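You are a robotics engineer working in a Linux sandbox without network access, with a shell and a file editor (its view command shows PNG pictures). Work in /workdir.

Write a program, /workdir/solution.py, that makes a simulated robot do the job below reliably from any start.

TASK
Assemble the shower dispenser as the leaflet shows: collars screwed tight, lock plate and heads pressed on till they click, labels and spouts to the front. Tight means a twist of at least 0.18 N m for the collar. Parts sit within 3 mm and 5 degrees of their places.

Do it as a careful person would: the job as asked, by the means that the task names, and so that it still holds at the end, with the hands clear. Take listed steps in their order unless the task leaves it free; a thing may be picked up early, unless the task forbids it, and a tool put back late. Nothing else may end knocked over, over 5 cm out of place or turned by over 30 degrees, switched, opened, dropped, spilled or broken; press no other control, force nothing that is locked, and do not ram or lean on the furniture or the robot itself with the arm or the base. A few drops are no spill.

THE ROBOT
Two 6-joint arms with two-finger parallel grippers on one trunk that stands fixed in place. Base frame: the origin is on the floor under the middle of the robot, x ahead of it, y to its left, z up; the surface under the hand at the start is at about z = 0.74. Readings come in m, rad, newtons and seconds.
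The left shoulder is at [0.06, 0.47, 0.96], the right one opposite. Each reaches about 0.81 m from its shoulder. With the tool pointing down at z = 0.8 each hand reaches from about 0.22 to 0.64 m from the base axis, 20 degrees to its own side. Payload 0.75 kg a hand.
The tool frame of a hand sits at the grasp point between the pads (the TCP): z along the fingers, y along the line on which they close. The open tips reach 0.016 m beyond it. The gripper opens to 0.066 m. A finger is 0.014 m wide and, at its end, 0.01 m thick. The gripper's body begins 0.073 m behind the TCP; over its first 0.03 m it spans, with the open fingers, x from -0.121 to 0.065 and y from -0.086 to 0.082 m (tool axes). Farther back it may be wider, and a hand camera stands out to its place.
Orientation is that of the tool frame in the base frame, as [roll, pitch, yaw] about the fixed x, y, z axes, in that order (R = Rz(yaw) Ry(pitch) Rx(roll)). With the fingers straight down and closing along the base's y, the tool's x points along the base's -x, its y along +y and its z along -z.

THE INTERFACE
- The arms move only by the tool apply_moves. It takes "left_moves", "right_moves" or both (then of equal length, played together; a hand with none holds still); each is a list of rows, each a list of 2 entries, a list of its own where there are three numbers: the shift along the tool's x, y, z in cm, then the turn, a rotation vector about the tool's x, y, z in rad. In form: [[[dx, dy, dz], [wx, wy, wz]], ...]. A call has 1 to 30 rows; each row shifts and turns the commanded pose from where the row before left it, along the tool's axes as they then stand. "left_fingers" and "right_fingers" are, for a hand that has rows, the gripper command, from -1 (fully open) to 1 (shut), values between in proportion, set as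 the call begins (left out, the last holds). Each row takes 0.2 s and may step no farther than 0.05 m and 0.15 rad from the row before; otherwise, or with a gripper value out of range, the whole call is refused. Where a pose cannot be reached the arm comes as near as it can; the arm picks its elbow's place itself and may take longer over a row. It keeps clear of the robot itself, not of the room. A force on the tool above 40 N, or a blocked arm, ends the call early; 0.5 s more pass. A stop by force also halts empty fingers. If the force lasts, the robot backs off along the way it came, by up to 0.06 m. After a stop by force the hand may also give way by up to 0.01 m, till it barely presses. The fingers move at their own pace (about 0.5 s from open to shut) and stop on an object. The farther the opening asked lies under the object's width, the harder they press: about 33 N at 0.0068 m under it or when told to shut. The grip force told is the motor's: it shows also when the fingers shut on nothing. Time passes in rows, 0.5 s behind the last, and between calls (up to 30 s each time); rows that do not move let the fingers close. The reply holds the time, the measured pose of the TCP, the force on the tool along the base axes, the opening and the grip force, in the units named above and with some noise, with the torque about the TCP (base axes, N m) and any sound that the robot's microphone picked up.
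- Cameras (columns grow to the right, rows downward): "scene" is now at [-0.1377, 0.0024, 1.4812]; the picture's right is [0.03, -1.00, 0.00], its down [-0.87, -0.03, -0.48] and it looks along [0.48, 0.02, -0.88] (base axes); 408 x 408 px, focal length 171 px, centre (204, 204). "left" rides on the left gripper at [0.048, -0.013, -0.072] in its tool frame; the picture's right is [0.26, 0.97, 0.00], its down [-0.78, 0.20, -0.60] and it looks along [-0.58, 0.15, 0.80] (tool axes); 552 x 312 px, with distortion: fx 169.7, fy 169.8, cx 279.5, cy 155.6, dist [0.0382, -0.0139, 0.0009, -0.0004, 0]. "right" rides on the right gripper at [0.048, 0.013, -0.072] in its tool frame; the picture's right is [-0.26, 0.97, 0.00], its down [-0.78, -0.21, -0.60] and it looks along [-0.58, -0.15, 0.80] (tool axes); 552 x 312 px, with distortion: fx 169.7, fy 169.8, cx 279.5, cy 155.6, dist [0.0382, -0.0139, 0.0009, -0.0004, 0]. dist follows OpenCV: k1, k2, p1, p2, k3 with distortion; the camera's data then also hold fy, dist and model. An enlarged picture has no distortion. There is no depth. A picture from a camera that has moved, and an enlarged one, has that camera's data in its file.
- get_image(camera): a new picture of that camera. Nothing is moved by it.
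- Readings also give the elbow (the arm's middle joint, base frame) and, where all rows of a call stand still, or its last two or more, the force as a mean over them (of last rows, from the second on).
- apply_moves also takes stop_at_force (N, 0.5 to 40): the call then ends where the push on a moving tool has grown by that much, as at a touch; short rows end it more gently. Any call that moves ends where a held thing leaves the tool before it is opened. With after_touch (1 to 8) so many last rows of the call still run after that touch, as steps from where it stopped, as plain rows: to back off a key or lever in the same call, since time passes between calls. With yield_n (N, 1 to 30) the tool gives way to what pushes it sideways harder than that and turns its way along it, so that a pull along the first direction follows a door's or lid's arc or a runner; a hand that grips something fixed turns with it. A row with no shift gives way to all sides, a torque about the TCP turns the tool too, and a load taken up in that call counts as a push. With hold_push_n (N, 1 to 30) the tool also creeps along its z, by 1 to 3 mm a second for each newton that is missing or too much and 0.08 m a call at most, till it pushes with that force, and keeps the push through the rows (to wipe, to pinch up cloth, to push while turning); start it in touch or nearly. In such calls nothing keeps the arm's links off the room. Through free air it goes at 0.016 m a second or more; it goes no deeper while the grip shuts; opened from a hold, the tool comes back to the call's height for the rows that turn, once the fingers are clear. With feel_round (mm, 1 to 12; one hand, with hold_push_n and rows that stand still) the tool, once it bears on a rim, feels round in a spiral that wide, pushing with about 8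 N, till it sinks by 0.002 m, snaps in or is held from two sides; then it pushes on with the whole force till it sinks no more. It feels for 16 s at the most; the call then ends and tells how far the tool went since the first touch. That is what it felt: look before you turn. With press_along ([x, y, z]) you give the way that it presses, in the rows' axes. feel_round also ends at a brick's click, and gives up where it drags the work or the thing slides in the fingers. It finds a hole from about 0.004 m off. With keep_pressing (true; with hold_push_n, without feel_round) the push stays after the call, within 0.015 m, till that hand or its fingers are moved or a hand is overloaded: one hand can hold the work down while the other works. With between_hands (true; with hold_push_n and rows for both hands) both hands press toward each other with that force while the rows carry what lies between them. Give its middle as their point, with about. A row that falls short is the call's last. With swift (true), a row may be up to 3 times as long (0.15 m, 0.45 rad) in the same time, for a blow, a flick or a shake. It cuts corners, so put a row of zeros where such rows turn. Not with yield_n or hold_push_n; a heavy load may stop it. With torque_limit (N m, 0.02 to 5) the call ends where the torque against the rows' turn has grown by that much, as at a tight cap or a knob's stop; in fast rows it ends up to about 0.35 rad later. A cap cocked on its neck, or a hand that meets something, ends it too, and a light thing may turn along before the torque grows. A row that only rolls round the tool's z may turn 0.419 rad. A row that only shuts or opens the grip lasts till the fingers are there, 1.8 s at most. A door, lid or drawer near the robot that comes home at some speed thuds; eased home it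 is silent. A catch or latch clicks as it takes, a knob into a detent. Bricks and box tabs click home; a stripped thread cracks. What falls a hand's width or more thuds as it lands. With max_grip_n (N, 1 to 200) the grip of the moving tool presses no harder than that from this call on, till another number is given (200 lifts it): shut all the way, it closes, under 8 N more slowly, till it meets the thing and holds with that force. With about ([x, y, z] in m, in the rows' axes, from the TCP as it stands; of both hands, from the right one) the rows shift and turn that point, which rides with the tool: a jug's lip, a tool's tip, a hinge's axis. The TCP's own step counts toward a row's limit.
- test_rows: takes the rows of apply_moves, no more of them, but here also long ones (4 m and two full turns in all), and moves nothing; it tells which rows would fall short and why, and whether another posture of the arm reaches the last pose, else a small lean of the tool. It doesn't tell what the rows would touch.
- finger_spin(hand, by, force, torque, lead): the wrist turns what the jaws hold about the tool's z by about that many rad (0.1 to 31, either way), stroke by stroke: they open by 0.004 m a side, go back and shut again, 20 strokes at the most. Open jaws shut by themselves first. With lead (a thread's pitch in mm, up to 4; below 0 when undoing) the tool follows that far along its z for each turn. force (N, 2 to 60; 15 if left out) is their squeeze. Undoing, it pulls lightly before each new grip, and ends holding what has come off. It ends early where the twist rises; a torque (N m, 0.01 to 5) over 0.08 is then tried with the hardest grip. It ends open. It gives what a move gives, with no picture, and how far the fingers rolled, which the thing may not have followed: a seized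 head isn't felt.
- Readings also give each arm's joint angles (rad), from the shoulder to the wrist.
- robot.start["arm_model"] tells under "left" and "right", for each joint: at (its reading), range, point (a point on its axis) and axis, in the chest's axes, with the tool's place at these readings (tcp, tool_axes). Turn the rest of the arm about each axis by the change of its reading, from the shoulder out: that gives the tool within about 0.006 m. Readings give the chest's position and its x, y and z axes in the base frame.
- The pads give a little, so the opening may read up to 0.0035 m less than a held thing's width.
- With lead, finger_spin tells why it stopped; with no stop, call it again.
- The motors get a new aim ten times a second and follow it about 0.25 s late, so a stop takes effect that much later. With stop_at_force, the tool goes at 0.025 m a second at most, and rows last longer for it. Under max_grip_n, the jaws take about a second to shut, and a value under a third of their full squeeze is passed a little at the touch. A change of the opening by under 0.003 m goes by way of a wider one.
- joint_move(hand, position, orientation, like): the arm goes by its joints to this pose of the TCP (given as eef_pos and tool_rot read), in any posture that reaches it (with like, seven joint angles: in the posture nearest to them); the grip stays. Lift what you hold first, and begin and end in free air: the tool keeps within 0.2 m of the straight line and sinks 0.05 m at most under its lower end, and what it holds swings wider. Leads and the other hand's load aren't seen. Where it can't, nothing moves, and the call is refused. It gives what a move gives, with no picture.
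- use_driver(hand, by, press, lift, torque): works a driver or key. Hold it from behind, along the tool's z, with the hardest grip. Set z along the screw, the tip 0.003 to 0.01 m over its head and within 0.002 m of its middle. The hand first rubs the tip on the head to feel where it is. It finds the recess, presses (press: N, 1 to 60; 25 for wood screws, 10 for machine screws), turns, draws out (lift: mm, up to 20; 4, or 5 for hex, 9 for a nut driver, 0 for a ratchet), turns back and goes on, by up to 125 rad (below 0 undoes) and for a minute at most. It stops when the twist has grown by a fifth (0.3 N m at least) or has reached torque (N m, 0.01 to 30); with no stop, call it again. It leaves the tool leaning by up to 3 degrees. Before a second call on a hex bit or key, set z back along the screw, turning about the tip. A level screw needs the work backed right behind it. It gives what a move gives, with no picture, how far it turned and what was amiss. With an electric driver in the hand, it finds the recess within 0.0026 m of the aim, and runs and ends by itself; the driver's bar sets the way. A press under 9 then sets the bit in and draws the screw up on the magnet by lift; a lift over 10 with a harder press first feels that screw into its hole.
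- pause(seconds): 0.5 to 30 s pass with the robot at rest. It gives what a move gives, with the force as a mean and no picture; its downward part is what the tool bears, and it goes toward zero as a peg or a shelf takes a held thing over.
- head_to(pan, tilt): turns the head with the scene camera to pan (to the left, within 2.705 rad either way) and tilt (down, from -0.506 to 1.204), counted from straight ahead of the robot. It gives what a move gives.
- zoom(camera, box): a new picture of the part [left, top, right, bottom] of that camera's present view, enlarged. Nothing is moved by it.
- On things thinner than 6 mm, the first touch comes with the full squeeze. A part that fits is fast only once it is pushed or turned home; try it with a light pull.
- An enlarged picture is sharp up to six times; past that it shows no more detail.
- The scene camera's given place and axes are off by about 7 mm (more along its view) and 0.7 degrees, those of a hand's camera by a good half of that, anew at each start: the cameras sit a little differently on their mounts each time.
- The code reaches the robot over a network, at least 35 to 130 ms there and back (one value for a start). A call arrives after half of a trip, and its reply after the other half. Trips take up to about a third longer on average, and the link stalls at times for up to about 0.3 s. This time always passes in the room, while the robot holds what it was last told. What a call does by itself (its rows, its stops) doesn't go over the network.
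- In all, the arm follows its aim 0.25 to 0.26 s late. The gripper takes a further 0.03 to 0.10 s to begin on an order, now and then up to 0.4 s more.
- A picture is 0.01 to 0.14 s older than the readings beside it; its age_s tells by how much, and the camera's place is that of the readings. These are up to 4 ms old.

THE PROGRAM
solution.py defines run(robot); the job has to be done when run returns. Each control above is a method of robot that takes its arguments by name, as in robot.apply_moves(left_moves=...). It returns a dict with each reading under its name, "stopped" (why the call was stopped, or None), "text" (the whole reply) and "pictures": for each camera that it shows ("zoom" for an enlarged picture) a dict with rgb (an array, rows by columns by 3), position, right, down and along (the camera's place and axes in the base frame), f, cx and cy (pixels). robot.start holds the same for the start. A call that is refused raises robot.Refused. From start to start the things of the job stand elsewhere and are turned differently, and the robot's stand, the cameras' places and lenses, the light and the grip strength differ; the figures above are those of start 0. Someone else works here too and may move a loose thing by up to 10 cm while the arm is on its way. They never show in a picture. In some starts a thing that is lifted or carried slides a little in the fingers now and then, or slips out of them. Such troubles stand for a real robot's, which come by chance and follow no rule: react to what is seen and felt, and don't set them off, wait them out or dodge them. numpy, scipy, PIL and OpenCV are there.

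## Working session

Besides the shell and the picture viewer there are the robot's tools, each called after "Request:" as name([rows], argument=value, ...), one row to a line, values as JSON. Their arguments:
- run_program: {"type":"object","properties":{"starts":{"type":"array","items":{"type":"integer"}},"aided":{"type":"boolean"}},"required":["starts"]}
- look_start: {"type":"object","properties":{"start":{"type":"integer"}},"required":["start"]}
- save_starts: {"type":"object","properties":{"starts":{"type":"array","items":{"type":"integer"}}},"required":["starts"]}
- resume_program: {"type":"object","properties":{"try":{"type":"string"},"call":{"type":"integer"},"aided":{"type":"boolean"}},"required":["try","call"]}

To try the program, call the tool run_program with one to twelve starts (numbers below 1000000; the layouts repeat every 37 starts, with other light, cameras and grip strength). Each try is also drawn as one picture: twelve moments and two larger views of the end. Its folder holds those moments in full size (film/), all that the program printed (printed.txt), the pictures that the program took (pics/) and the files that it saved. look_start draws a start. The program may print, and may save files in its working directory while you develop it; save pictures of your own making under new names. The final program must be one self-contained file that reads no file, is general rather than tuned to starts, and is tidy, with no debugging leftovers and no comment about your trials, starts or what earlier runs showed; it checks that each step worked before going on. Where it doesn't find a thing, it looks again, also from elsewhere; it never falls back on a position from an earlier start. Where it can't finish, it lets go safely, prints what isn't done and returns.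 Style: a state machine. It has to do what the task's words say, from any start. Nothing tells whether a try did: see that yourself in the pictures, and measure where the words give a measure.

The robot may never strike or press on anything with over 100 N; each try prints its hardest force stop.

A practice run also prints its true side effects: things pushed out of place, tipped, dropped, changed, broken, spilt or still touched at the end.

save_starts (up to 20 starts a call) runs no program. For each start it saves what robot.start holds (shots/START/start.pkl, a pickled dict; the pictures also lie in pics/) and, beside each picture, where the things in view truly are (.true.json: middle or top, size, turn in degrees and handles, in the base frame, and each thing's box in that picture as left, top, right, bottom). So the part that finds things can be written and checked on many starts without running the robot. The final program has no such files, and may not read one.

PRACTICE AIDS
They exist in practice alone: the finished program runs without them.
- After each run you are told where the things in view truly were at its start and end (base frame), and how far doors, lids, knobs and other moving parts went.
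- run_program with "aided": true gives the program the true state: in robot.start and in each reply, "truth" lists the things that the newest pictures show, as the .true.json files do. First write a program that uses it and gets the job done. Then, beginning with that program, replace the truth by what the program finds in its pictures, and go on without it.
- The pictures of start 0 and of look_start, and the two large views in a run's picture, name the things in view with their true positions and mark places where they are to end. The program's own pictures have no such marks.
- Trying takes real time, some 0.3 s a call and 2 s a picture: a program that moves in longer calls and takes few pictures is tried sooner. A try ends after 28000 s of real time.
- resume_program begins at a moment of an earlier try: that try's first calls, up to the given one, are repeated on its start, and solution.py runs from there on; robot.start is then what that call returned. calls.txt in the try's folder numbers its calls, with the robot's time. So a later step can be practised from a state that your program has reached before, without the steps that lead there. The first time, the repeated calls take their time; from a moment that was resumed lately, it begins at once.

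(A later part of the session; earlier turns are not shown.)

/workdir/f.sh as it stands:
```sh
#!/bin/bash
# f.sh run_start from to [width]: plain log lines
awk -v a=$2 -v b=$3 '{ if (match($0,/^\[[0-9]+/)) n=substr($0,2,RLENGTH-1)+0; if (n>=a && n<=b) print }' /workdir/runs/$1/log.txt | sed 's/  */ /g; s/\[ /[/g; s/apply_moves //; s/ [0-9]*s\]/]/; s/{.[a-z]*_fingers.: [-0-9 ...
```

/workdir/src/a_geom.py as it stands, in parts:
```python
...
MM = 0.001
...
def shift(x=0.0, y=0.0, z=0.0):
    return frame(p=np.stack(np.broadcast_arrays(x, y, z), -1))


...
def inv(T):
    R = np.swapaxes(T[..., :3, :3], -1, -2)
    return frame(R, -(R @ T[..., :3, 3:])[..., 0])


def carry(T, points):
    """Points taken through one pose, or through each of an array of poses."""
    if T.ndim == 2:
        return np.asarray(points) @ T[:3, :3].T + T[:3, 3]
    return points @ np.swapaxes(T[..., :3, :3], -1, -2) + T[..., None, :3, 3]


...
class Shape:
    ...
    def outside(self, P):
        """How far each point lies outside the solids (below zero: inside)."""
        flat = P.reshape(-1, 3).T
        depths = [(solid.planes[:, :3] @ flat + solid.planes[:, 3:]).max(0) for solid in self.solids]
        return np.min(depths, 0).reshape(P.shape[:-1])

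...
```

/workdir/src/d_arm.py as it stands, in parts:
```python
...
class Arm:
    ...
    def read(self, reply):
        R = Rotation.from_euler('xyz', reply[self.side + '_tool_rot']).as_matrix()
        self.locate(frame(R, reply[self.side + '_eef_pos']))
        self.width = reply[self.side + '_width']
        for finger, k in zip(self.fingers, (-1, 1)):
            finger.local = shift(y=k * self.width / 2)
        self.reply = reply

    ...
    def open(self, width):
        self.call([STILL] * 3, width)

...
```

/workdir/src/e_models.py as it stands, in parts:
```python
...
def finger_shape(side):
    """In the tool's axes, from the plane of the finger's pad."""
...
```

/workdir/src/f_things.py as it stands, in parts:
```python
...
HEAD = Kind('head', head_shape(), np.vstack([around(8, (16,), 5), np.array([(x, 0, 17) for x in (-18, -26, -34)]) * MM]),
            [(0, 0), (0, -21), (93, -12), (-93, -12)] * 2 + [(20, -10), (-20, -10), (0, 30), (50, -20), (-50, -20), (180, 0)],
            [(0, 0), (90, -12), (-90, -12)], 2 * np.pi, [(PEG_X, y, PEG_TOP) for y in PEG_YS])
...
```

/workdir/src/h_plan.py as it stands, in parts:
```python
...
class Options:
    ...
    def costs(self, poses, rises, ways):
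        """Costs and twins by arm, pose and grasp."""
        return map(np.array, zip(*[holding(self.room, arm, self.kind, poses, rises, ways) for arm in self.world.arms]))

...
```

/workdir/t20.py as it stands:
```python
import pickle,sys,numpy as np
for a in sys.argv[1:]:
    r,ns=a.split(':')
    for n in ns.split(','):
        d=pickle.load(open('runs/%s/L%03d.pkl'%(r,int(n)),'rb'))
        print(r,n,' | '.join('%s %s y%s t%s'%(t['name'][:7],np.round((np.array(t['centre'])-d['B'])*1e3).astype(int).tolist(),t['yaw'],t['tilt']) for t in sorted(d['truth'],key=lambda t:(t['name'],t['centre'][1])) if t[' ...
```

```bash
cd /workdir; for s in 91 103; do echo == $s; ./f.sh 028_start$s 740 1160 170 | grep -v "^\[[0-9]*\] [lr] [0-9]* F" | grep -v "settle\|glide\|pump cr\|LOOK\|bottle cr\|collar cr" | sed -n '/MOVE.*head/,$p' | sed 's/ inhand.*//' | cut -c1-150; done
```

```text
== 91
[744] MOVE cost 1.12 right head head on the pump in the orange bottle from [157.5 -275.7 33.9] z [0.4 0. -0.9] x [0.9 0. 0.4] to [-0.6 -66.5 157.4] z 
[748] RELOCATED head [-0.1 1.4 -0.1 4.1 0.4 0.3]
[748] head cr 0.83 c[146.3 -274. 22.6] yaw 0.5 lean 6.1 TRUE c[147. -276. 22.] yaw 0.0 tilt 0 err [-0.7 2. 0.6] 
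[752] head cr 0.77 c[146.1 -274.2 22.3] yaw 0.8 lean 5.9 TRUE c[147. -276. 22.] yaw 0.0 tilt 0 err [-0.9 1.8 0.3] 
[757] BRACKET [2. -2. 0.] 0.0
[757] r 4 {'max_grip_n': 200, 'right_fingers': 1.0} F [8.5 8.6 0.4] M 0.07 w 23.5 g 27 
[758] STATE carry head
[761] head cr 0.75 c[-10.2 -65.2 186.2] yaw -0.4 lean 3.5 TRUE c[-8. -67. 187.] yaw 0.0 tilt 7 err [-2.2 1.8 -0.8]
[771] head cr 0.73 c[-13.7 -67.2 184.4] yaw -0.2 lean 1.2 TRUE c[-13. -69. 185.] yaw 0.0 tilt 5 err [-0.7 1.8 -0.6]
[776] head cr 0.78 c[-10.6 -66. 164.7] yaw -0.4 lean 0.6 TRUE c[-10. -68. 165.] yaw 0.0 tilt 4 err [-0.6 2. -0.3]
[786] head cr 0.80 c[-10.7 -64.2 164.7] yaw -0.3 lean 0.1 TRUE c[-10. -66. 165.] yaw 0.0 tilt 3 err [-0.7 1.8 -0.3]
[791] head cr 0.75 c[-11. -67.5 164.1] yaw -0.2 lean 0.5 TRUE c[-10. -69. 165.] yaw 0.0 tilt 2 err [-1. 1.5 -0.9]
[794] STATE put_in head
[794] HOOK aside [-2.3 -1.6 0. ]
[806] r 2 {'hold_push_n': 12, 'feel_round': 4, 'press_along': [-0.33181559711926084, 0.07811538002385748, 0.9401044606383472]} F [1. 2.8 1.8] M -0.01 
[810] head cr 0.65 c[-11. -64. 145.2] yaw -0.0 lean 1.9 TRUE c[-11. -66. 145.] yaw 0.0 tilt 2 err [0. 2. 0.2] 
[810] STATE fasten 
[810] MISFIT head on the pump in the orange bottle True [0.9 -0.1 0.6]
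[810] HOOK yaw
[810] STATE take 
[810] MOVE cost 2.79 left head head on the pump in the blue bottle from [156.3 -213.4 32.5] z [0.6 -0.2 -0.8] x [0.7 -0.3 0.6] to [-1.6 0.1 156.5] z [
[816] RELOCATED head [1.3 -0.8 -0.6 -2.7 -4.1 1.5]
[816] head cr 0.88 c[146.8 -215.2 21.7] yaw 1.3 lean 3.7 TRUE c[147. -216. 22.] yaw 0.0 tilt 0 err [-0.2 0.8 -0.3] 
[821] RELOCATED head [0.8 -1.6 2.1 -5.4 -5.6 -1.1]
[821] head cr 0.83 c[145. -215.6 21.3] yaw 0.2 lean 15.0 TRUE c[146. -216. 21.] yaw 0.0 tilt 12 err [-1. 0.4 0.3] 
[826] TROUBLE Trouble('the fingers have met something beside the head') 
[826] STATE recover head
[827] STATE survey head
[836] SURVEY
[836] True False head cr 0.69 c[145.4 -344.9 10.2] yaw -62.5 lean 1.4 TRUE c[145. -346. 10.] yaw -63.0 tilt 0 err [0.4 1.1 0.2] 
[836] HOOK yaw
[836] STATE take 
[836] MOVE cost 3.65 left head head on the pump in the green bottle from [152.8 -214. 34. ] z [0.7 -0.1 -0.7] x [0.7 0.1 0.7] to [0.3 62.3 156.7] z [0
[840] head cr 0.82 c[145. -215.9 21.6] yaw 0.8 lean 15.1 TRUE c[146. -216. 21.] yaw 0.0 tilt 12 err [-1. 0.1 0.6] 
[845] head cr 0.72 c[145.3 -215.3 21.4] yaw 1.0 lean 14.7 TRUE c[146. -216. 21.] yaw 0.0 tilt 12 err [-0.7 0.7 0.4] 
[853] l 4 {'max_grip_n': 200, 'left_fingers': 1.0} F [7.2 -15.9 -1.4] M 0.03 w 23.4 g 27 
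[854] STATE carry head
[857] head cr 0.72 c[-9. 61.7 190.9] yaw 6.5 lean 3.1 TRUE c[-8. 62. 189.] yaw 6.0 tilt 7 err [-1. -0.3 1.9]
[861] RELOCATED head [0.8 -0.4 -0.1 1.4 3.5 0.7]
[861] head cr 0.69 c[-12. 58.5 185.9] yaw 7.4 lean 4.2 TRUE c[-11. 58. 186.] yaw 7.0 tilt 7 err [-1. 0.5 -0.1]
[864] head cr 0.72 c[-12.2 58.7 187.2] yaw 7.1 lean 0.8 TRUE c[-11. 58. 187.] yaw 7.0 tilt 4 err [-1.2 0.7 0.2]
[867] head cr 0.80 c[-12.8 59.1 164.2] yaw 7.1 lean 0.5 TRUE c[-12. 59. 164.] yaw 7.0 tilt 3 err [-0.8 0.1 0.2]
[871] STATE put_in head
[876] head cr 0.79 c[-11. 58.1 151.5] yaw 6.5 lean 0.3 TRUE c[-10. 57. 151.] yaw 6.0 tilt 2 err [-1. 1.1 0.5]
[877] BRACKET [2. -3. 0.] 0.0
[877] press [0.1 0.5 -0.4 -0.2 -0. 0.3] F [0.2 1.4 9.9] clicks 1
[878] press [-1.2 2.3 -2.2 0.5 0.5 -0.3] F [1.5 -1.5 8.8] clicks 1
[879] press [-2.4 3.3 -4.3 0.5 0.7 0.1] F [1.9 -1.9 8. ] clicks 2
[884] head cr 0.79 c[-12.4 61.4 147.4] yaw 6.8 lean 1.0 TRUE c[-11. 60. 147.] yaw 6.0 tilt 3 err [-1.4 1.4 0.4] 
[884] STATE fasten 
[884] MISFIT head on the pump in the green bottle False [1.4 1.7 6.9]
[884] STATE straighten head
[887] head cr 0.82 c[-12.4 61.4 146.9] yaw 6.9 lean 1.4 TRUE c[-11. 60. 147.] yaw 6.0 tilt 3 err [-1.4 1.4 -0.1] 
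[891] head cr 0.79 c[-12.4 61.5 147.1] yaw 7.4 lean 1.8 TRUE c[-11. 60. 147.] yaw 6.0 tilt 3 err [-1.4 1.5 0.1] 
[894] l 4 {'max_grip_n': 200, 'left_fingers': 1.0} F [1.2 -2.5 6.4] M 0.00 w 23.2 g 27 
[899] head cr 0.82 c[-12.2 63.2 146.8] yaw 0.5 lean 1.8 TRUE c[-11. 62. 147.] yaw 0.0 tilt 2 err [-1.2 1.2 -0.2] 
[899] STATE fasten 
[899] MISFIT head on the pump in the green bottle True [2.3 0.5 0.8]
[899] STATE take 
[899] MOVE cost 3.91 right head STAGE from [152.2 -358.3 21.8] z [-0. 0.2 -1. ] x [0.1 -1. -0.2] to [47. -214.7 21.9] z [0.1 0.2 -1. ] x [-0.5 -0.9 -0
[903] head cr 0.77 c[144.6 -344.3 10. ] yaw -63.1 lean 0.4 TRUE c[145. -346. 10.] yaw -63.0 tilt 0 err [-0.4 1.7 -0. ] 
[907] head cr 0.80 c[144.7 -344.2 9.6] yaw -63.1 lean 0.2 TRUE c[145. -346. 10.] yaw -63.0 tilt 0 err [-0.3 1.8 -0.4] 
[911] r 4 {'max_grip_n': 200, 'right_fingers': 1.0} F [-4.1 -2.7 4. ] M 0.00 w 23.1 g 26 
[912] STATE carry head
[915] head cr 0.76 c[52.7 -198.9 35.3] yaw -98.8 lean 1.7 TRUE c[54. -200. 35.] yaw -99.0 tilt 1 err [-1.3 1.1 0.3]
[920] head cr 0.76 c[50.4 -199.1 33.8] yaw -99.7 lean 0.4 TRUE c[51. -200. 34.] yaw -100.0 tilt 1 err [-0.6 0.9 -0.2]
[920] STATE set_down head
[927] STATE check head
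[929] head cr 0.78 c[51. -199.3 10.8] yaw -100.3 lean 0.9 TRUE c[52. -200. 10.] yaw -100.0 tilt 0 err [-1. 0.7 0.8] 
[929] STATE take 
[929] MOVE cost 0.68 left head head on the pump in the blue bottle from [48.9 -211.7 22.7] z [-0. -0.2 -1. ] x [-0.2 -1. 0.2] to [0.2 -0. 157.9] z [0.
[934] head cr 0.80 c[51.1 -199.1 10.7] yaw -99.9 lean 0.9 TRUE c[52. -200. 10.] yaw -100.0 tilt 0 err [-0.9 0.9 0.7] 
[941] head cr 0.85 c[50.9 -199. 10.5] yaw -99.8 lean 1.1 TRUE c[52. -200. 10.] yaw -100.0 tilt 0 err [-1.1 1. 0.5] 
[945] l 4 {'max_grip_n': 200, 'left_fingers': 1.0} F [-7.2 12.3 3.2] M -0.01 w 22.9 g 27 
[946] STATE carry head
[950] head cr 0.80 c[-12.6 -0.7 192. ] yaw 0.2 lean 2.3 TRUE c[-11. -2. 193.] yaw -1.0 tilt 1 err [-1.6 1.3 -1. ]
[954] head cr 0.75 c[-12.8 -1.6 187.1] yaw -0.2 lean 0.6 TRUE c[-12. -2. 188.] yaw -2.0 tilt 2 err [-0.8 0.4 -0.9]
[957] head cr 0.82 c[-13.3 -2.4 163.8] yaw 0.0 lean 0.3 TRUE c[-12. -3. 164.] yaw -1.0 tilt 2 err [-1.3 0.6 -0.2]
[966] head cr 0.72 c[-12.8 -1.2 163.1] yaw -0.1 lean 0.1 TRUE c[-12. -2. 164.] yaw -2.0 tilt 3 err [-0.8 0.8 -0.9]
[966] STATE put_in head
[971] head cr 0.74 c[-12.1 -2.3 151.4] yaw 0.0 lean 1.1 TRUE c[-11. -3. 152.] yaw -2.0 tilt 2 err [-1.1 0.7 -0.6]
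[972] press [-0.5 0.5 -1.4 0.1 0. -0.1] F [3.2 -6.1 9.9] clicks 2
[973] press [-0.9 1. -1.6 0.1 0.1 -0.3] F [0.4 -0.1 9.7] clicks 2
[974] press [-1.8 2.3 -5.1 0.4 0.3 0.3] F [3.1 -4.6 10.8] clicks 3
[979] RELOCATED head [0.4 -0.4 -0.8 -1. -3.3 -0.5]
[979] head cr 0.83 c[-12.5 -1.7 145.7] yaw -0.6 lean 4.8 TRUE c[-11. -3. 147.] yaw -1.0 tilt 3 err [-1.5 1.3 -1.3] 
[979] STATE fasten 
[979] MISFIT head on the pump in the blue bottle True [0.4 -0. 0.5]
[979] STATE review head
[982] head cr 0.56 c[-11.9 62.8 147.5] yaw -0.0 lean 1.2 TRUE c[-11. 62. 147.] yaw 0.0 tilt 2 err [-0.9 0.8 0.5] 
[984] head cr 0.86 c[-12.8 -1.8 147.1] yaw -0.7 lean 1.8 TRUE c[-11. -3. 147.] yaw -1.0 tilt 3 err [-1.8 1.2 0.1] 
[986] RELOCATED head [0.3 1.2 -0.9 -0.6 -2.8 -13.7]
[986] head cr 0.69 c[-12.9 -63. 144.3] yaw -9.2 lean 4.4 TRUE c[-11. -64. 146.] yaw -10.0 tilt 4 err [-1.9 1. -1.7] 
[986] STATE fasten 
[986] MISFIT head on the pump in the green bottle True [1.8 0.3 0.6]
[986] STATE fasten 
[986] MISFIT head on the pump in the blue bottle True [0.2 0. 0.8]
[986] STATE fasten 
[986] MISFIT head on the pump in the orange bottle False [1.3 -0.9 10.2]
[986] STATE straighten head
[989] head cr 0.85 c[-12.6 -62.8 144.9] yaw -9.0 lean 5.6 TRUE c[-11. -64. 146.] yaw -10.0 tilt 4 err [-1.6 1.2 -1.1] 
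[992] head cr 0.80 c[-11.8 -62.8 145.6] yaw -8.8 lean 5.5 TRUE c[-11. -64. 146.] yaw -10.0 tilt 4 err [-0.8 1.2 -0.4] 
[998] l 4 {'max_grip_n': 200, 'left_fingers': 1.0} F [1.1 -2.5 0.4] M -0.05 w 23.2 g 26 
[1003] head cr 0.85 c[-12.2 -64.9 145. ] yaw -0.3 lean 6.1 TRUE c[-11. -66. 145.] yaw -1.0 tilt 4 err [-1.2 1.1 0. ] 
[1003] STATE fasten 
[1003] MISFIT head on the pump in the orange bottle True [0.8 -0.2 1.1]
[1003] STATE finish head
[1004] END real 2597 cpu 253
== 103
[771] MOVE cost 0.15 right head head on the pump in the green bottle from [159.2 -215.1 33.9] z [0.2 -0. -1. ] x [1. -0. 0.2] to [-1.3 65.3 157.6] z [
[774] head cr 0.75 c[145.2 -215. 21.5] yaw 0.5 lean 1.3 TRUE c[146. -215. 22.] yaw 0.0 tilt 0 err [-0.8 0. -0.5] 
[778] head cr 0.74 c[145.5 -215. 21.5] yaw 0.3 lean 1.0 TRUE c[146. -215. 22.] yaw 0.0 tilt 0 err [-0.5 -0. -0.5] 
[782] r 4 {'max_grip_n': 200, 'right_fingers': 1.0} F [-9.1 -4.6 2.4] M 0.09 w 23.3 g 33 
[783] STATE carry head
[786] head cr 0.81 c[-14.6 62.9 184.7] yaw 0.9 lean 1.7 TRUE c[-13. 63. 186.] yaw -1.0 tilt 2 err [-1.6 -0.1 -1.3]
[796] head cr 0.79 c[-13.5 63.5 189.5] yaw 0.0 lean 0.6 TRUE c[-13. 64. 190.] yaw -1.0 tilt 1 err [-0.5 -0.5 -0.5]
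[802] head cr 0.72 c[-14.3 61.5 159.3] yaw 0.2 lean 1.1 TRUE c[-13. 62. 159.] yaw -1.0 tilt 1 err [-1.3 -0.5 0.3]
[812] head cr 0.80 c[-14.5 65.8 161.8] yaw 0.1 lean 0.3 TRUE c[-14. 66. 162.] yaw -1.0 tilt 1 err [-0.5 -0.2 -0.2]
[822] head cr 0.80 c[-14.3 65.7 166.7] yaw 0.3 lean 0.2 TRUE c[-14. 66. 167.] yaw -1.0 tilt 1 err [-0.3 -0.3 -0.3]
[832] head cr 0.80 c[-15.8 68.1 164.2] yaw 0.1 lean 0.3 TRUE c[-15. 68. 165.] yaw -1.0 tilt 1 err [-0.8 0.1 -0.8]
[839] STATE put_in head
[839] HOOK aside [0.3 -2.8 0. ]
[847] head cr 0.80 c[-13.4 65. 150.8] yaw 0.1 lean 0.8 TRUE c[-13. 65. 151.] yaw -1.0 tilt 2 err [-0.4 -0. -0.2]
[848] press [-0.4 -0.1 -0.9 -0. 0.1 -0. ] F [5.4 10.2 11.9] clicks 1
[849] press [-0.6 -1. -5.1 -0.6 0.4 -0.1] F [-3.8 -7.8 7.3] clicks 2
[854] head cr 0.85 c[-13.3 65.6 146.1] yaw -0.6 lean 0.4 TRUE c[-12. 66. 146.] yaw -1.0 tilt 1 err [-1.3 -0.4 0.1] 
[854] STATE fasten 
[854] MISFIT head on the pump in the green bottle True [0.9 -0.1 0.8]
[854] HOOK yaw
[854] STATE take 
[854] MOVE cost 0.30 right head head on the pump in the blue bottle from [159.8 -336.3 33.6] z [0. 0. -1.] x [0.8 -0.7 -0. ] to [0.3 1.3 157.7] z [0. 
[857] head cr 0.83 c[146.4 -334.7 22.8] yaw -0.1 lean 0.8 TRUE c[146. -335. 22.] yaw 0.0 tilt 0 err [0.4 0.3 0.8] 
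[861] head cr 0.78 c[146.7 -335.2 22.9] yaw -0.3 lean 1.0 TRUE c[146. -335. 22.] yaw 0.0 tilt 0 err [0.7 -0.2 0.9] 
[866] r 4 {'max_grip_n': 200, 'right_fingers': 1.0} F [-9.4 -1.3 2. ] M -0.06 w 23.2 g 33 
[867] STATE carry head
[870] head cr 0.76 c[-15.3 1.2 186. ] yaw 4.0 lean 3.9 TRUE c[-15. 1. 186.] yaw 3.0 tilt 3 err [-0.3 0.2 0. ]
[875] head cr 0.76 c[-13.5 -0.7 187.7] yaw 7.0 lean 0.3 TRUE c[-13. -1. 188.] yaw 6.0 tilt 2 err [-0.5 0.3 -0.3]
[878] head cr 0.75 c[-12.6 0.1 165.4] yaw 6.7 lean 0.4 TRUE c[-12. 0. 165.] yaw 6.0 tilt 2 err [-0.6 0.1 0.4]
[880] STATE put_in head
[885] head cr 0.77 c[-12.7 2.3 151.7] yaw 7.3 lean 0.3 TRUE c[-12. 2. 151.] yaw 7.0 tilt 2 err [-0.7 0.3 0.7]
[886] press [-0.3 -2.2 -1. -0.7 -0. -0. ] F [-5.4 -7.8 6.5] clicks 2
[887] press [-0.3 -2.1 -4.9 -0.7 0. -0.1] F [0.7 1.7 12.2] clicks 3
[892] head cr 0.82 c[-12.9 0. 146.9] yaw 6.3 lean 3.2 TRUE c[-13. 0. 147.] yaw 7.0 tilt 1 err [0.1 0. -0.1] 
[892] STATE fasten 
[892] MISFIT head on the pump in the blue bottle False [2.4 1.1 7. ]
[892] STATE straighten head
[895] head cr 0.83 c[-13.3 -0.1 146.2] yaw 6.8 lean 3.5 TRUE c[-13. 0. 147.] yaw 7.0 tilt 1 err [-0.3 -0.1 -0.8] 
[899] head cr 0.66 c[-13. -0.1 146.6] yaw 6.4 lean 3.2 TRUE c[-13. 0. 147.] yaw 7.0 tilt 1 err [0. -0.1 -0.4] 
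[904] r 4 {'max_grip_n': 200, 'right_fingers': 1.0} F [10. 15.6 -0.6] M 0.02 w 23.2 g 34 
[909] head cr 0.80 c[-13.7 1.1 145.8] yaw 1.0 lean 3.3 TRUE c[-13. 1. 147.] yaw 1.0 tilt 1 err [-0.7 0.1 -1.2] 
[909] STATE fasten 
[909] MISFIT head on the pump in the blue bottle True [0.7 0. 1.6]
[909] STATE take 
[909] MOVE cost 0.30 right head head on the pump in the orange bottle from [159.9 -274.9 34.3] z [0. 0.1 -1. ] x [0.8 -0.7 -0. ] to [0.2 -63.4 157.9] 
[912] head cr 0.90 c[146.4 -274.5 22.9] yaw -0.5 lean 2.5 TRUE c[146. -275. 22.] yaw 0.0 tilt 0 err [0.4 0.5 0.9] 
[916] head cr 0.81 c[146.5 -274.8 22.3] yaw -0.7 lean 1.0 TRUE c[146. -275. 22.] yaw 0.0 tilt 0 err [0.5 0.2 0.3] 
[920] r 4 {'max_grip_n': 200, 'right_fingers': 1.0} F [-10.2 -3.4 3.4] M 0.10 w 23.4 g 33 
[921] STATE carry head
[924] head cr 0.79 c[-17.5 -62.3 186.8] yaw -1.8 lean 2.8 TRUE c[-17. -63. 187.] yaw -3.0 tilt 1 err [-0.5 0.7 -0.2]
[928] head cr 0.77 c[-14.5 -61.5 188.7] yaw 0.6 lean 0.6 TRUE c[-14. -62. 189.] yaw -1.0 tilt 2 err [-0.5 0.5 -0.3]
[931] head cr 0.73 c[-13.9 -59.8 165.4] yaw 0.2 lean 0.4 TRUE c[-13. -60. 165.] yaw -1.0 tilt 2 err [-0.9 0.2 0.4]
[941] head cr 0.73 c[-14.3 -63. 164. ] yaw -0.1 lean 0.1 TRUE c[-13. -63. 164.] yaw -2.0 tilt 2 err [-1.3 -0. 0. ]
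[945] STATE put_in head
[949] r 2 {'hold_push_n': 12, 'feel_round': 4, 'press_along': [-0.0010606418642942709, 0.07602848494271314, 0.9971050819829123]} F [0.1 0.1 0.8] M 0.0
[951] head cr 0.68 c[-12.9 -64.2 149.5] yaw 1.4 lean 2.5 TRUE c[-12. -64. 148.] yaw -2.0 tilt 8 err [-0.9 -0.2 1.5]
[952] press [-1.1 -0.1 -0.5 -0.2 0.1 0.1] F [4.2 5.8 12. ] clicks 3
[953] press [-1.2 -1.6 -3.5 -0.6 0.3 0.3] F [2.4 4.3 12.9] clicks 4
[958] head cr 0.80 c[-13.4 -63.8 146.6] yaw 0.3 lean 2.6 TRUE c[-12. -64. 145.] yaw -1.0 tilt 7 err [-1.4 0.2 1.6] 
[958] STATE fasten 
[958] MISFIT head on the pump in the orange bottle True [0.7 0.1 1.3]
[958] STATE review head
[961] head cr 0.65 c[-12.9 65.4 146.1] yaw -0.4 lean 1.4 TRUE c[-12. 65. 146.] yaw -1.0 tilt 1 err [-0.9 0.4 0.1] 
[963] head cr 0.69 c[-13.6 1.6 145.5] yaw -0.1 lean 1.9 TRUE c[-13. 1. 147.] yaw 1.0 tilt 1 err [-0.6 0.6 -1.5] 
[965] head cr 0.80 c[-13.6 -63.5 146.2] yaw -0.9 lean 2.2 TRUE c[-12. -64. 145.] yaw -1.0 tilt 7 err [-1.6 0.5 1.2] 
[965] STATE fasten 
[965] MISFIT head on the pump in the green bottle True [0.2 -0.1 0.6]
[965] STATE fasten 
[965] MISFIT head on the pump in the blue bottle True [0.3 0. 0.9]
[965] STATE fasten 
[965] MISFIT head on the pump in the orange bottle True [0.4 0. 1.3]
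[965] STATE finish head
[966] END real 2397 cpu 239
```

```bash
cd /workdir; for s in 85 91 103; do ls runs/028_start$s | grep "^L" | sed 's/L0*//; s/.pkl//' | tail -42| tr '\n' ' ' ; echo; done; for s in 91 103; do grep -A1 "LOOK" runs/028_start$s/log.txt | grep -B1 " head cr" | grep LOOK | awk '{print $1,$4}' | tr '\n' ' '; echo; done; grep "hold_push" runs/028_start*/log.txt | sed 's/.*} F/F/' | cut -c1-520
```

```text
92 93 94 95 96 97 98 99 103 104 105 106 107 108 109 120 121 122 123 124 125 126 129 130 131 132 133 134 135 136 137 138 139 140 151 152 153 154 155 156 157 158 
65 66 67 68 69 70 71 72 73 74 75 76 77 78 79 80 81 82 83 84 85 86 87 88 89 90 91 92 93 112 113 114 115 116 117 118 119 133 134 135 136 137 
56 57 58 59 60 61 62 63 64 65 66 67 68 69 70 71 72 73 74 75 76 77 78 79 80 81 82 83 84 85 86 87 88 89 90 91 92 93 94 95 96 97 
[748 112 [752 113 [761 114 [771 115 [776 116 [786 117 [791 118 [810 119 [816 120 [821 121 [840 122 [845 123 [857 124 [861 125 [864 126 [867 127 [876 128 [884 129 [887 130 [891 131 [899 132 [903 133 [907 134 [915 135 [920 136 [929 137 [934 138 [941 139 [950 140 [954 141 [957 142 [966 143 [971 144 [979 145 [982 146 [984 147 [986 148 [989 149 [992 150 [1003 151 
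[774 109 [778 110 [786 111 [796 112 [802 113 [812 114 [822 115 [832 116 [847 117 [854 118 [857 119 [861 120 [870 121 [875 122 [878 123 [885 124 [892 125 [895 126 [899 127 [909 128 [912 129 [916 130 [924 131 [928 132 [931 133 [941 134 [951 135 [958 136 [961 137 [963 138 [965 139 
F [0.1 0.1 0.8] M 0.03 w 23.3 g 33 stopped in row 2 (right hand): it sank and bears again, or is held from two sides; the commanded pose is now the measured one the right tool went since the first touch: [0.0009, -0.005, -0.0064] | stopped in row 2 (right hand): it sank and bears again, or is held from two sides; the commanded pose is now the measured one
F [ -5.8 -13.4  -3.4] M 0.07 w 23.1 g 23 stopped in row 2 (right hand): it sank and bears again, or is held from two sides; the commanded pose is now the measured one the right tool went since the first touch: [-0.0002, -0.0002, -0.0056] | heard: snap | stopped in row 2 (right hand): it sank and bears again, or is held from two sides; the commanded pose is now the measured one
F [-1.6  0.4  1.2] M 0.03 w 23.5 g 24 stopped in row 2 (left hand): it sank and bears again, or is held from two sides; the commanded pose is now the measured one the left tool went since the first touch: [0.0026, -0.0018, -0.0055] | stopped in row 2 (left hand): it sank and bears again, or is held from two sides; the commanded pose is now the measured one
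F [1.  2.8 1.8] M -0.01 w 23.5 g 27 stopped in row 2 (right hand): it sank and bears again, or is held from two sides; the commanded pose is now the measured one the right tool went since the first touch: [0.0005, 0.0007, -0.0064] | heard: snap | stopped in row 2 (right hand): it sank and bears again, or is held from two sides; the commanded pose is now the measured one
```

```bash
cd /workdir; python t20.py 028_start85:131,132,134,135,136,140,151,152,158 028_start91:114,118,119,133,134,135,136,137
```

```text
028_start85 131 pump [2, -1, 86] y-107.0 t0 | pump [2, 62, 86] y-75.0 t0 | pump he [-17, -66, 187] y-90.0 t3
028_start85 132 pump [2, -1, 86] y-107.0 t0 | pump [2, 62, 86] y-75.0 t0 | pump he [-11, -66, 188] y-90.0 t1
028_start85 134 pump [2, -1, 86] y-107.0 t0 | pump [2, 62, 86] y-75.0 t0 | pump he [-12, -64, 163] y-90.0 t1
028_start85 135 pump [2, -1, 86] y-107.0 t0 | pump [2, 63, 86] y-75.0 t0 | pump he [-12, -66, 146] y-90.0 t2
028_start85 136 pump [2, -1, 86] y-107.0 t0 | pump he [-12, -66, 146] y-90.0 t2
028_start85 140 pump [2, -1, 86] y-107.0 t0 | pump he [-12, -66, 146] y-90.0 t2
028_start85 151 pump [2, -65, 86] y163.0 t0 | pump [2, 63, 86] y-75.0 t0 | pump he [-12, -66, 146] y-90.0 t2 | pump he [-12, -2, 146] y-89.0 t1
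028_start85 152 pump [2, -65, 86] y163.0 t0 | pump [2, 63, 86] y-75.0 t0 | pump he [-12, -66, 146] y-90.0 t2 | pump he [-12, -2, 146] y-89.0 t1
028_start85 158 pump [2, -65, 86] y163.0 t0 | pump [2, 63, 86] y-75.0 t0 | pump he [-12, -66, 146] y-90.0 t1 | pump he [-12, -2, 146] y-89.0 t1
028_start91 114 pump [3, -67, 86] y-105.0 t0 | pump [2, -2, 86] y-6.0 t0 | pump [3, 61, 86] y-16.0 t0 | pump he [-8, -67, 187] y-90.0 t7
028_start91 118 pump [3, -67, 86] y-105.0 t0 | pump [2, -2, 86] y-6.0 t0 | pump [3, 61, 86] y-16.0 t0 | pump he [-10, -69, 165] y-90.0 t2
028_start91 119 pump [3, -66, 86] y-103.0 t0 | pump [2, -2, 86] y-6.0 t0 | pump [3, 61, 86] y-16.0 t0 | pump he [-11, -66, 145] y-90.0 t2
028_start91 133 pump [3, -66, 86] y-103.0 t0 | pump [2, -2, 86] y-6.0 t0 | pump [3, 62, 86] y-15.0 t0 | pump he [-11, -64, 145] y-100.0 t4 | pump he [-11, 62, 147] y-90.0 t2
028_start91 134 pump [3, -66, 86] y-103.0 t0 | pump [2, -2, 86] y-6.0 t0 | pump [3, 62, 86] y-15.0 t0 | pump he [-11, -64, 145] y-100.0 t4 | pump he [-11, 62, 147] y-90.0 t2
028_start91 135 pump [3, -66, 86] y-103.0 t0 | pump [2, -2, 86] y-6.0 t0 | pump he [-11, -64, 145] y-100.0 t4 | pump he [-11, 62, 147] y-90.0 t2
028_start91 136 pump [3, -66, 86] y-103.0 t0 | pump [2, -2, 86] y-6.0 t0 | pump he [-11, -64, 145] y-100.0 t4 | pump he [-11, 62, 147] y-90.0 t2
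028_start91 137 pump [3, -66, 86] y-103.0 t0 | pump [2, -2, 86] y-6.0 t0 | pump he [-11, -64, 145] y-100.0 t4 | pump he [-11, 62, 147] y-90.0 t2
```

```bash
cd /workdir; ./f.sh 028_start91 806 903 250 | grep -v "pump cr\|head cr\|press\|MISFIT" | sed 's/board.*//' | cut -c1-200 | head -90
```

```text
[807] r 3 F [1.1 3.6 1.3] M 0.03 w 41.3 g 0 
[808] r 7 F [1.1 3.4 -6.9] M 0.01 w 41.3 g 0 
[808] glide True [-15.3 -3.7 42.2 0. 0. 0. ] -> [0. 1. 4.1 0.4 -0.3 0.3]
[810] LOOK 119 right tool [-14.4 -69.7 194.6] moved [0.8 -0.4 0.4 -0. 0.3 0.1] 
[810] STATE fasten 
[810] HOOK yaw
[810] STATE take 
[810] MOVE cost 2.79 left head head on the pump in the blue bottle from [156.3 -213.4 32.5] z [0.6 -0.2 -0.8] x [0.7 -0.3 0.6] to [-1.6 0.1 156.5] z [0.6 -0.1 -0.8] x [0.7 -0.2 0.6] w 24.5
[811] r 30 F [6.6 -4.1 5.7] M 0.04 w 41.3 g 0 
[812] r 2 F [4.7 -4.2 5.3] M 0.03 w 41.3 g 0 
[813] l 30 F [-11.1 14.2 -1.9] M 0.09 w 41.8 g 0 
[814] l 9 F [-0.7 -2.5 4.8] M 0.09 w 41.8 g 0 
[816] RELOCATED head [1.3 -0.8 -0.6 -2.7 -4.1 1.5]
[816] LOOK 120 left tool [127.5 -197. 51.9] moved [0.8 0.5 -0.1 0.3 0.6 -0. ] 
[817] l 2 F [8.9 -19.9 -7.6] M 0.11 w 41.8 g 0 
[818] l 1 F [9.6 -19.5 -7.6] M 0.11 w 41.8 g 0 
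[818] settle True [1.9 -7.1 15.7 -4.9 -5.5 1.6] -> [-0.5 -1. 1.6 0.2 0.2 -0.1]
[819] l 5 F [-7.6 14.8 5.1] M -0.09 w 41.8 g 0 
[819] glide True [17.8 -7.3 -22.7 0.2 0.2 -0.1] -> [-0.1 -1.2 -0.5 0.1 -0.1 0.3]
[821] RELOCATED head [0.8 -1.6 2.1 -5.4 -5.6 -1.1]
[821] LOOK 121 left tool [147.3 -209.5 43.6] moved [-0.4 -0.4 -0.4 -0.1 -0.2 0.1] 
[822] l 2 F [7. -17.5 -9.9] M 0.08 w 41.8 g 0 
[823] l 1 F [6.1 -17.3 -10.1] M 0.12 w 41.8 g 0 
[824] l 1 F [-5.8 13.3 5.9] M -0.09 w 41.8 g 0 
[825] l 1 F [-5.2 9. 6.4] M -0.03 w 41.8 g 0 
[825] settle True [-3.3 -0.2 0.4 -6.7 -8.9 -1.8] -> [-0.9 0.3 -0.7 0.2 0.5 0.2]
[826] l 3 F [-10.3 15.9 17.7] M -0.43 w 42.1 g 0 
[826] glide True [7.3 -2.6 -11.6 0.2 0.5 0.2] -> [5. 7.1 -9.8 -0.8 0.8 1.8]
[826] TROUBLE Trouble('the fingers have met something beside the head') 
[826] STATE recover head
[827] l 7 F [7.5 -15.3 -10.9] M -0.09 w 42.0 g 0 
[827] glide True [0.8 1.8 45. 0. 0. 0. ] -> [-8.5 -10.9 12.1 0.6 -1.2 -2. ]
[827] STATE survey head
[828] l 30 F [12.7 -2.7 8.1] M -0.03 w 42.0 g 0 
[829] l 17 F [-0.3 0.5 4.2] M -0.00 w 42.0 g 0 
[836] SURVEY
[836] HOOK yaw
[836] STATE take 
[836] MOVE cost 3.65 left head head on the pump in the green bottle from [152.8 -214. 34. ] z [0.7 -0.1 -0.7] x [0.7 0.1 0.7] to [0.3 62.3 156.7] z [0.5 0.1 -0.9] x [0.9 0.1 0.5] w 24.5
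[837] l 30 F [-10.7 14.6 1.4] M 0.09 w 42.0 g 0 
[838] l 6 F [0.2 -1.1 3.6] M 0.08 w 42.0 g 0 
[840] LOOK 122 left tool [134.6 -202.8 56. ] moved [0.6 -1.3 0.1 0. -0.1 -0. ] 
[841] l 1 F [2.2 -3.1 -7. ] M -0.09 w 42.0 g 0 
[842] l 1 F [7.2 -14.2 -7.4] M 0.01 w 42.0 g 0 
[842] settle True [2. -4.9 19.8 -1.7 -0.7 0.9] -> [-0.5 -0.5 0.8 0.3 -0.2 -0.1]
[843] l 5 F [-8.5 19.2 4.7] M 0.06 w 42.0 g 0 
[843] glide True [10.6 -4.9 -27.7 0.3 -0.2 -0.1] -> [1. 1.3 1. 0.1 0.1 0.3]
[845] LOOK 123 left tool [147.3 -212.9 46. ] moved [0.6 0.6 -0.3 -0.3 -0. -0.2] 
[846] l 1 F [-9.4 20.3 4.3] M -0.02 w 42.0 g 0 
[847] l 1 F [0.7 -1.5 2.2] M 0.01 w 42.0 g 0 
[848] l 1 F [10.1 -24.7 -8.3] M -0.05 w 42.0 g 0 
[848] settle True [0.7 1.1 1.2 1.6 -0.1 0.9] -> [-0.1 -0.8 -1. -0. 0. 0.2]
[849] l 3 F [-9.2 21.7 5.2] M -0.08 w 42.0 g 0 
[849] glide True [4.9 -2.9 -13.9 -0. 0. 0.2] -> [-1.2 -0.6 0.7 0.1 -0.1 -0.1]
[850] l 1 F [12.1 -27. -9.6] M 0.05 w 42.0 g 0 
[851] l 1 F [-9.1 22.2 5.1] M -0.04 w 42.0 g 0 
[852] l 1 F [8.3 -16.7 -9. ] M 0.03 w 42.0 g 0 
[852] settle False [-1.2 -0.6 0.7 0.1 -0.1 -0.1] -> [1.5 0.1 0.3 0.2 0. 0.1]
[853] l 4 {'max_grip_n': 200, 'left_fingers': 1.0} F [7.2 -15.9 -1.4] M 0.03 w 23.4 g 27 
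[854] l 5 F [11.9 -25. -8.2] M -0.05 w 23.4 g 27 
[854] glide True [0. 0. 30. 0. 0. 0.] -> [0.5 -0.9 1. -0.2 -0.2 0.1]
[854] STATE carry head
[855] l 16 F [4.4 -9.9 -2. ] M -0.07 w 23.4 g 28 
[857] LOOK 124 left tool [0.1 63.1 200.9] moved [0.3 -0.9 -0. 0. 0.1 0.1] 
[858] l 1 F [0.2 0.4 3.5] M 0.01 w 23.4 g 27 
[859] l 1 F [-0.9 0.1 3.7] M 0.10 w 23.4 g 27 
[859] settle True [-2.6 -2.4 -2.4 0.7 -3. 0.6] -> [0.2 0.2 0.3 0. -0.1 -0. ]
[861] RELOCATED head [0.8 -0.4 -0.1 1.4 3.5 0.7]
[861] LOOK 125 left tool [-3.7 59.8 197.7] moved [0. -0.2 -0.3 0. -0. -0. ] 
[862] l 1 F [3.4 -10.8 -1.5] M -0.05 w 23.4 g 27 
[862] settle True [-0.4 -0. 1.2 -3.6 2. -0.3] -> [-0.7 -0.2 -0.2 -0.5 0.6 0.1]
[864] LOOK 126 left tool [-3.6 60.5 198.8] moved [-0.6 -0.7 -0.4 -0.1 0. 0. ] 
[865] l 4 F [-0.3 -1.6 4.6] M 0.09 w 23.4 g 27 
[865] glide True [-0.1 1.1 -23.7 -0.7 0.4 -0. ] -> [0.9 0.5 -0.4 0.3 -0.4 -0.1]
[867] LOOK 127 left tool [-4.1 61.1 175.6] moved [0.6 -0. 0.2 -0.1 -0. -0. ] 
[868] l 1 F [1.7 -3.4 2.6] M 0.10 w 23.4 g 28 
[869] l 1 F [-2.9 4.5 -1.7] M -0.05 w 23.4 g 27 
[870] l 1 F [0.6 -1.6 4.5] M 0.07 w 23.4 g 27 
[871] l 1 F [-0.7 -0.3 3.3] M -0.05 w 23.4 g 27 
[871] settle True [0.7 0.4 -0.5 0. -0.5 -0.2] -> [-0.4 0.3 0.6 -0.1 0. -0.1]
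[871] STATE put_in head
[872] l 3 F [-0.1 -0.7 5. ] M 0.06 w 23.4 g 27 
[872] glide True [-0.4 0.3 -8. -0.1 0. -0.1] -> [0.4 0.6 -1.5 0.2 -0.1 0.3]
[873] l 1 F [-1.4 -0.4 7.3] M 0.03 w 23.4 g 26 
[873] glide True [0.4 0.6 -6. 0.2 -0.1 0.3] -> [-0.6 1. -3.3 0.3 0.1 0.1]
[874] l 3 F [-2.1 1.9 12.2] M 0.03 w 23.4 g 27 
[874] glide True [-0.6 1. -8. 0.3 0.1 0.1] -> [-1. 0.7 -5.4 0.4 0.3 0.5]
[876] LOOK 128 left tool [-2.4 60. 163. ] moved [0.2 -0.7 0.3 -0. -0.1 0.1] 
[877] BRACKET [2. -3. 0.] 0.0
[877] l 2 F [0.2 1.4 9.9] M -0.16 w 23.4 g 27 
```

```bash
cd /workdir; sed -n '1,3p;812,815p' runs/028_start91/calls.txt | cut -c1-400; grep -B3 "settle" runs/028_start{85,91,103}/log.txt | grep -A3 "LOOK" | grep settle | sed 's/.*settle [A-Za-z]* \[//; s/\].*//' | awk '{d=sqrt($1*$1+$2*$2+$3*$3); if (d>10) print}' | head -60
```

```text
1 3.1 s apply_moves
2 7.6 s apply_moves
3 8.8 s head_to
812 1068.8 s apply_moves
813 1076.0 s apply_moves
814 1078.4 s apply_moves
815 1078.5 s get_image
-2.9 -8.1 10.5 -1.9  0.3 -0.7
 2.5  6.8 10.7  0.3 -1.3  0.2
-3.9 -8.7 17.6 -2.2 -0.3 -0.5
-1.7  6.3 11.  12.   3.4  2.8
```

```bash
cd /workdir; cat ed.py; cat t13.py; cat > t21.py <<'E'
import glob
exec(''.join(open(f).read()+'\n' for f in sorted(glob.glob('src/[a-y]_*.py'))))
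np.set_printoptions(precision=1,suppress=True,linewidth=200)
g=HEAD.grasps
fs=[finger_shape(k) for k in (-1,1)]
P=HEAD.shape.table[:,:3].astype(float)
rows=[]
for i,(T,o) in enumerate(zip(g.taken,g.openings)):
    gaps=[]
    for short in (0,7,14,25):
        Q=carry(inv(T@shift(z=-short*MM)),P)
        gaps.append(min(f.outside(Q-k*o/2*Y).min() for f,k in zip(fs,(-1,1)))/MM)
    Q=carry(inv(T),P[P[:,0]<-.014]); shut=min(f.outside(Q-k*g.widths[i]/2*Y).min() for f,k in zip(fs,(-1,1)))/MM
    if g.widths[i]<.03 and (min(gaps)<7 or shut<3): print(i,'z',T[:3,2],'y',T[:3,1].round(2),np.array(gaps),'shut spout gap %.1f'%shut,g.costs[i],g.risks[i])
E
python t21.py
```

```text
def sub(f,*pairs):
    f=f if '/' in f or f.endswith('.py') else __import__('glob').glob('/workdir/src/%s_*.py'%f)[0]
    s=open(f).read()
    for a,b in pairs:
        assert s.count(a)==1,(f,a,s.count(a)); s=s.replace(a,b)
    open(f,'w').write(s)
def between(f,a,b,new):
    f=f if '/' in f or f.endswith('.py') else __import__('glob').glob('/workdir/src/%s_*.py'%f)[0]
    s=open(f).read(); assert s.count(a)==1,(a,s.count(a)); i=s.index(a); j=s.index(b,i) if b else len(s)
    open(f,'w').write(s[:i]+new+s[j:])
from dev import *
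import json
WS=pickle.load(open('WS.pkl','rb')); ST=pickle.load(open('shots/1/start.pkl','rb'))
def world(n):
    w=World(Replay(ST,[])); tr=[]
    for f in glob.glob(f'shots/{n}/pics/*scene.true.json'): tr+=(lambda j: j if isinstance(j,list) else j['things'])(json.load(open(f)))
    ws=[r for r in WS if int(r[-2:])%37==n]
    if ws: tr=pickle.load(open(ws[0]+'/log.pkl','rb'))['truth']
    B=[vec(*t['centre'][:2],.75) for t in tr if 'bracket' in t['name']][0]
    w.shelf.local=base=shift(*-B); w.leaflet.local=shift(.42,0,-.01)
    for t in tr:
        if t['name']=='leaflet': w.leaflet.local=shift(*(t['centre']-B)[:2],-.01)@spin(Z,(t['yaw']+90)*DEG)
    for a in w.arms: a.mount=base@a.shoulder; a.locate(a.shoulder@forward(a.parking)[0])
    if ws:
        for t,(t.found,t.sure,t.local,t.credit,_) in zip(w.things,WS[ws[0]][0]):
            t.found=t.found and t.credit>.52 or t.kind is BOTTLE
        w.leaflet.local=WS[ws[0]][3]
    else:
        for k,t in enumerate(w.things):
            c=[x for x in tr if x['name']==(NAME[t.colour] if t.kind is BOTTLE else TRUE[t.kind.name])]
            if t.kind is PUMP: t.local=PUMP.homes[k-4]; t.found=t.sure=True
            elif c:
                tr.remove(c[0]); x=c[0]; R=spin(Z,(x['yaw']+90)*DEG)
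                if x['tilt']>30: print('  skip',t.name,x['tilt']); R=R@spin(X,90*DEG)
                t.local=frame(p=x['centre']-B)@R@shift(*-t.kind.middle); t.found=t.sure=True
                if x['tilt']>30: t.local=t.kind.grounded(t.local)
    for t in w.things: t.faces[0]=1; t.sure=True
    fix={0:(0,(291,194,15),(.99,.12,0)),6:(2,(273,168,27),(.965,.03,.26)),21:(0,(271,167,34),(.88,.18,.44)),29:(2,(311,251,15),(.9,.4,0))}
    if n in fix:
        k,c,z=fix[n]; z=unit(vec(*z)); y=unit(np.cross(z,Z)); w.things[k].local=frame(np.c_[np.cross(y,z),y,z],vec(*c)*MM)@shift(*-BOTTLE.middle)
    return w,B
if __name__=='__main__':
  for n in map(int,sys.argv[1:]):
    w,B=world(n); out=[]; t0=time.time()
    for step in w.steps:
        for i in range(9):
            parts=[t for t in w.things if t.found and not t.seat and any(s.takes(t) for s in step)]
            if not parts: break
            m=best_move(w,parts,step)
            if not m:
                out.append('NONE(%s %s)'%(parts[0].name,parts[0].centre*1e3)); t=parts[0]; s=[s for s in step if s.takes(t)][0]
            else: t,s=m.thing,m.seat; out.append('%s%s%.1f%s'%(t.name[:2],m.arm.side[0].upper(),m.cost,'' if isinstance(s,Seat) else '*'))
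            t.local=s.pose
            if isinstance(s,Seat):
                s.fill(t)
                if t.kind is COLLAR:
                    try: a,tilt,f,l=plan_stroke(w,t,None); out.append('(%s %d %.1f)'%(a.side[0],tilt/DEG,f-l))
                    except Trouble: out.append('(NOSTROKE)')
    print(n,B[:2],' '.join(out),'%.0fs'%(time.time()-t0),flush=True)
15 z [-0.5  0.4 -0.8] y [-0.6 -0.8  0. ] [ 4.5  6.5  8.  10.5] shut spout gap 0.4 0.3 0.0
16 z [-0.4  0.3 -0.9] y [-0.6 -0.8  0. ] [ 5.   5.8  7.1 10.5] shut spout gap 0.6 0.3 0.0
17 z [-0.3  0.2 -0.9] y [-0.6 -0.8  0. ] [ 5.7  6.   7.2 10.7] shut spout gap 1.3 0.3 0.0
18 z [-0.1  0.1 -1. ] y [-0.6 -0.8  0. ] [ 5.9  6.2  6.7 11. ] shut spout gap 1.3 0.3 0.0
19 z [ 0.  0. -1.] y [-0.6 -0.8  0. ] [ 5.7  5.9  6.5 11.7] shut spout gap 1.1 0.3 0.0
20 z [ 0.1 -0.1 -1. ] y [-0.6 -0.8  0. ] [4.9 5.4 5.9 9.6] shut spout gap 0.6 0.3 0.0
21 z [ 0.3 -0.2 -0.9] y [-0.6 -0.8  0. ] [4.1 4.6 5.1 7.5] shut spout gap -0.2 0.3 0.0
22 z [ 0.4 -0.3 -0.9] y [-0.6 -0.8  0. ] [3.1 3.6 4.  5.6] shut spout gap -1.1 0.3 0.0
23 z [ 0.5 -0.4 -0.8] y [-0.6 -0.8  0. ] [1.4 2.1 2.9 3.9] shut spout gap -2.2 0.3 0.0
32 z [ 0.6 -0.2 -0.8] y [-0.3 -0.9  0. ] [8.1 8.2 8.4 8.9] shut spout gap 2.6 0.3 0.0
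41 z [ 0.6  0.2 -0.8] y [ 0.3 -0.9  0. ] [8.1 8.2 8.4 8.9] shut spout gap 2.6 0.3 0.0
42 z [-0.5 -0.4 -0.8] y [ 0.6 -0.8  0. ] [ 4.5  6.5  8.  10.5] shut spout gap 0.4 0.3 0.0
43 z [-0.4 -0.3 -0.9] y [ 0.6 -0.8  0. ] [ 5.   5.8  7.1 10.5] shut spout gap 0.6 0.3 0.0
44 z [-0.3 -0.2 -0.9] y [ 0.6 -0.8  0. ] [ 5.7  6.   7.2 10.7] shut spout gap 1.3 0.3 0.0
45 z [-0.1 -0.1 -1. ] y [ 0.6 -0.8  0. ] [ 5.9  6.2  6.7 11. ] shut spout gap 1.3 0.3 0.0
46 z [ 0.  0. -1.] y [ 0.6 -0.8  0. ] [ 5.7  5.9  6.5 11.7] shut spout gap 1.1 0.3 0.0
47 z [ 0.1  0.1 -1. ] y [ 0.6 -0.8  0. ] [4.9 5.4 5.9 9.6] shut spout gap 0.6 0.3 0.0
48 z [ 0.3  0.2 -0.9] y [ 0.6 -0.8  0. ] [4.1 4.6 5.1 7.5] shut spout gap -0.2 0.3 0.0
49 z [ 0.4  0.3 -0.9] y [ 0.6 -0.8  0. ] [3.1 3.6 4.  5.6] shut spout gap -1.1 0.3 0.0
50 z [ 0.5  0.4 -0.8] y [ 0.6 -0.8  0. ] [1.4 2.1 2.9 3.9] shut spout gap -2.2 0.3 0.0
66 z [ 0.5 -0.4 -0.8] y [0.6 0.8 0. ] [1.4 2.1 2.9 3.9] shut spout gap -2.2 0.3 3.0
67 z [ 0.4 -0.3 -0.9] y [0.6 0.8 0. ] [3.1 3.6 4.  5.6] shut spout gap -1.1 0.3 3.0
68 z [ 0.3 -0.2 -0.9] y [0.6 0.8 0. ] [4.1 4.6 5.1 7.5] shut spout gap -0.2 0.3 3.0
69 z [ 0.1 -0.1 -1. ] y [0.6 0.8 0. ] [4.9 5.4 5.9 9.6] shut spout gap 0.6 0.3 3.0
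70 z [ 0.  0. -1.] y [0.6 0.8 0. ] [ 5.7  5.9  6.5 11.7] shut spout gap 1.1 0.3 3.0
71 z [-0.1  0.1 -1. ] y [0.6 0.8 0. ] [ 5.9  6.2  6.7 11. ] shut spout gap 1.3 0.3 3.0
72 z [-0.3  0.2 -0.9] y [0.6 0.8 0. ] [ 5.7  6.   7.2 10.7] shut spout gap 1.3 0.3 3.0
73 z [-0.4  0.3 -0.9] y [0.6 0.8 0. ] [ 5.   5.8  7.1 10.5] shut spout gap 0.6 0.3 3.0
74 z [-0.5  0.4 -0.8] y [0.6 0.8 0. ] [ 4.5  6.5  8.  10.5] shut spout gap 0.4 0.3 3.0
75 z [ 0.6 -0.2 -0.8] y [0.3 0.9 0. ] [8.1 8.2 8.4 8.9] shut spout gap 2.6 0.3 3.0
84 z [ 0.6  0.2 -0.8] y [-0.3  0.9  0. ] [8.1 8.2 8.4 8.9] shut spout gap 2.6 0.3 3.0
93 z [ 0.5  0.4 -0.8] y [-0.6  0.8  0. ] [1.4 2.1 2.9 3.9] shut spout gap -2.2 0.3 3.0
94 z [ 0.4  0.3 -0.9] y [-0.6  0.8  0. ] [3.1 3.6 4.  5.6] shut spout gap -1.1 0.3 3.0
95 z [ 0.3  0.2 -0.9] y [-0.6  0.8  0. ] [4.1 4.6 5.1 7.5] shut spout gap -0.2 0.3 3.0
96 z [ 0.1  0.1 -1. ] y [-0.6  0.8  0. ] [4.9 5.4 5.9 9.6] shut spout gap 0.6 0.3 3.0
97 z [ 0.  0. -1.] y [-0.6  0.8  0. ] [ 5.7  5.9  6.5 11.7] shut spout gap 1.1 0.3 3.0
98 z [-0.1 -0.1 -1. ] y [-0.6  0.8  0. ] [ 5.9  6.2  6.7 11. ] shut spout gap 1.3 0.3 3.0
99 z [-0.3 -0.2 -0.9] y [-0.6  0.8  0. ] [ 5.7  6.   7.2 10.7] shut spout gap 1.3 0.3 3.0
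100 z [-0.4 -0.3 -0.9] y [-0.6  0.8  0. ] [ 5.   5.8  7.1 10.5] shut spout gap 0.6 0.3 3.0
101 z [-0.5 -0.4 -0.8] y [-0.6  0.8  0. ] [ 4.5  6.5  8.  10.5] shut spout gap 0.4 0.3 3.0
```

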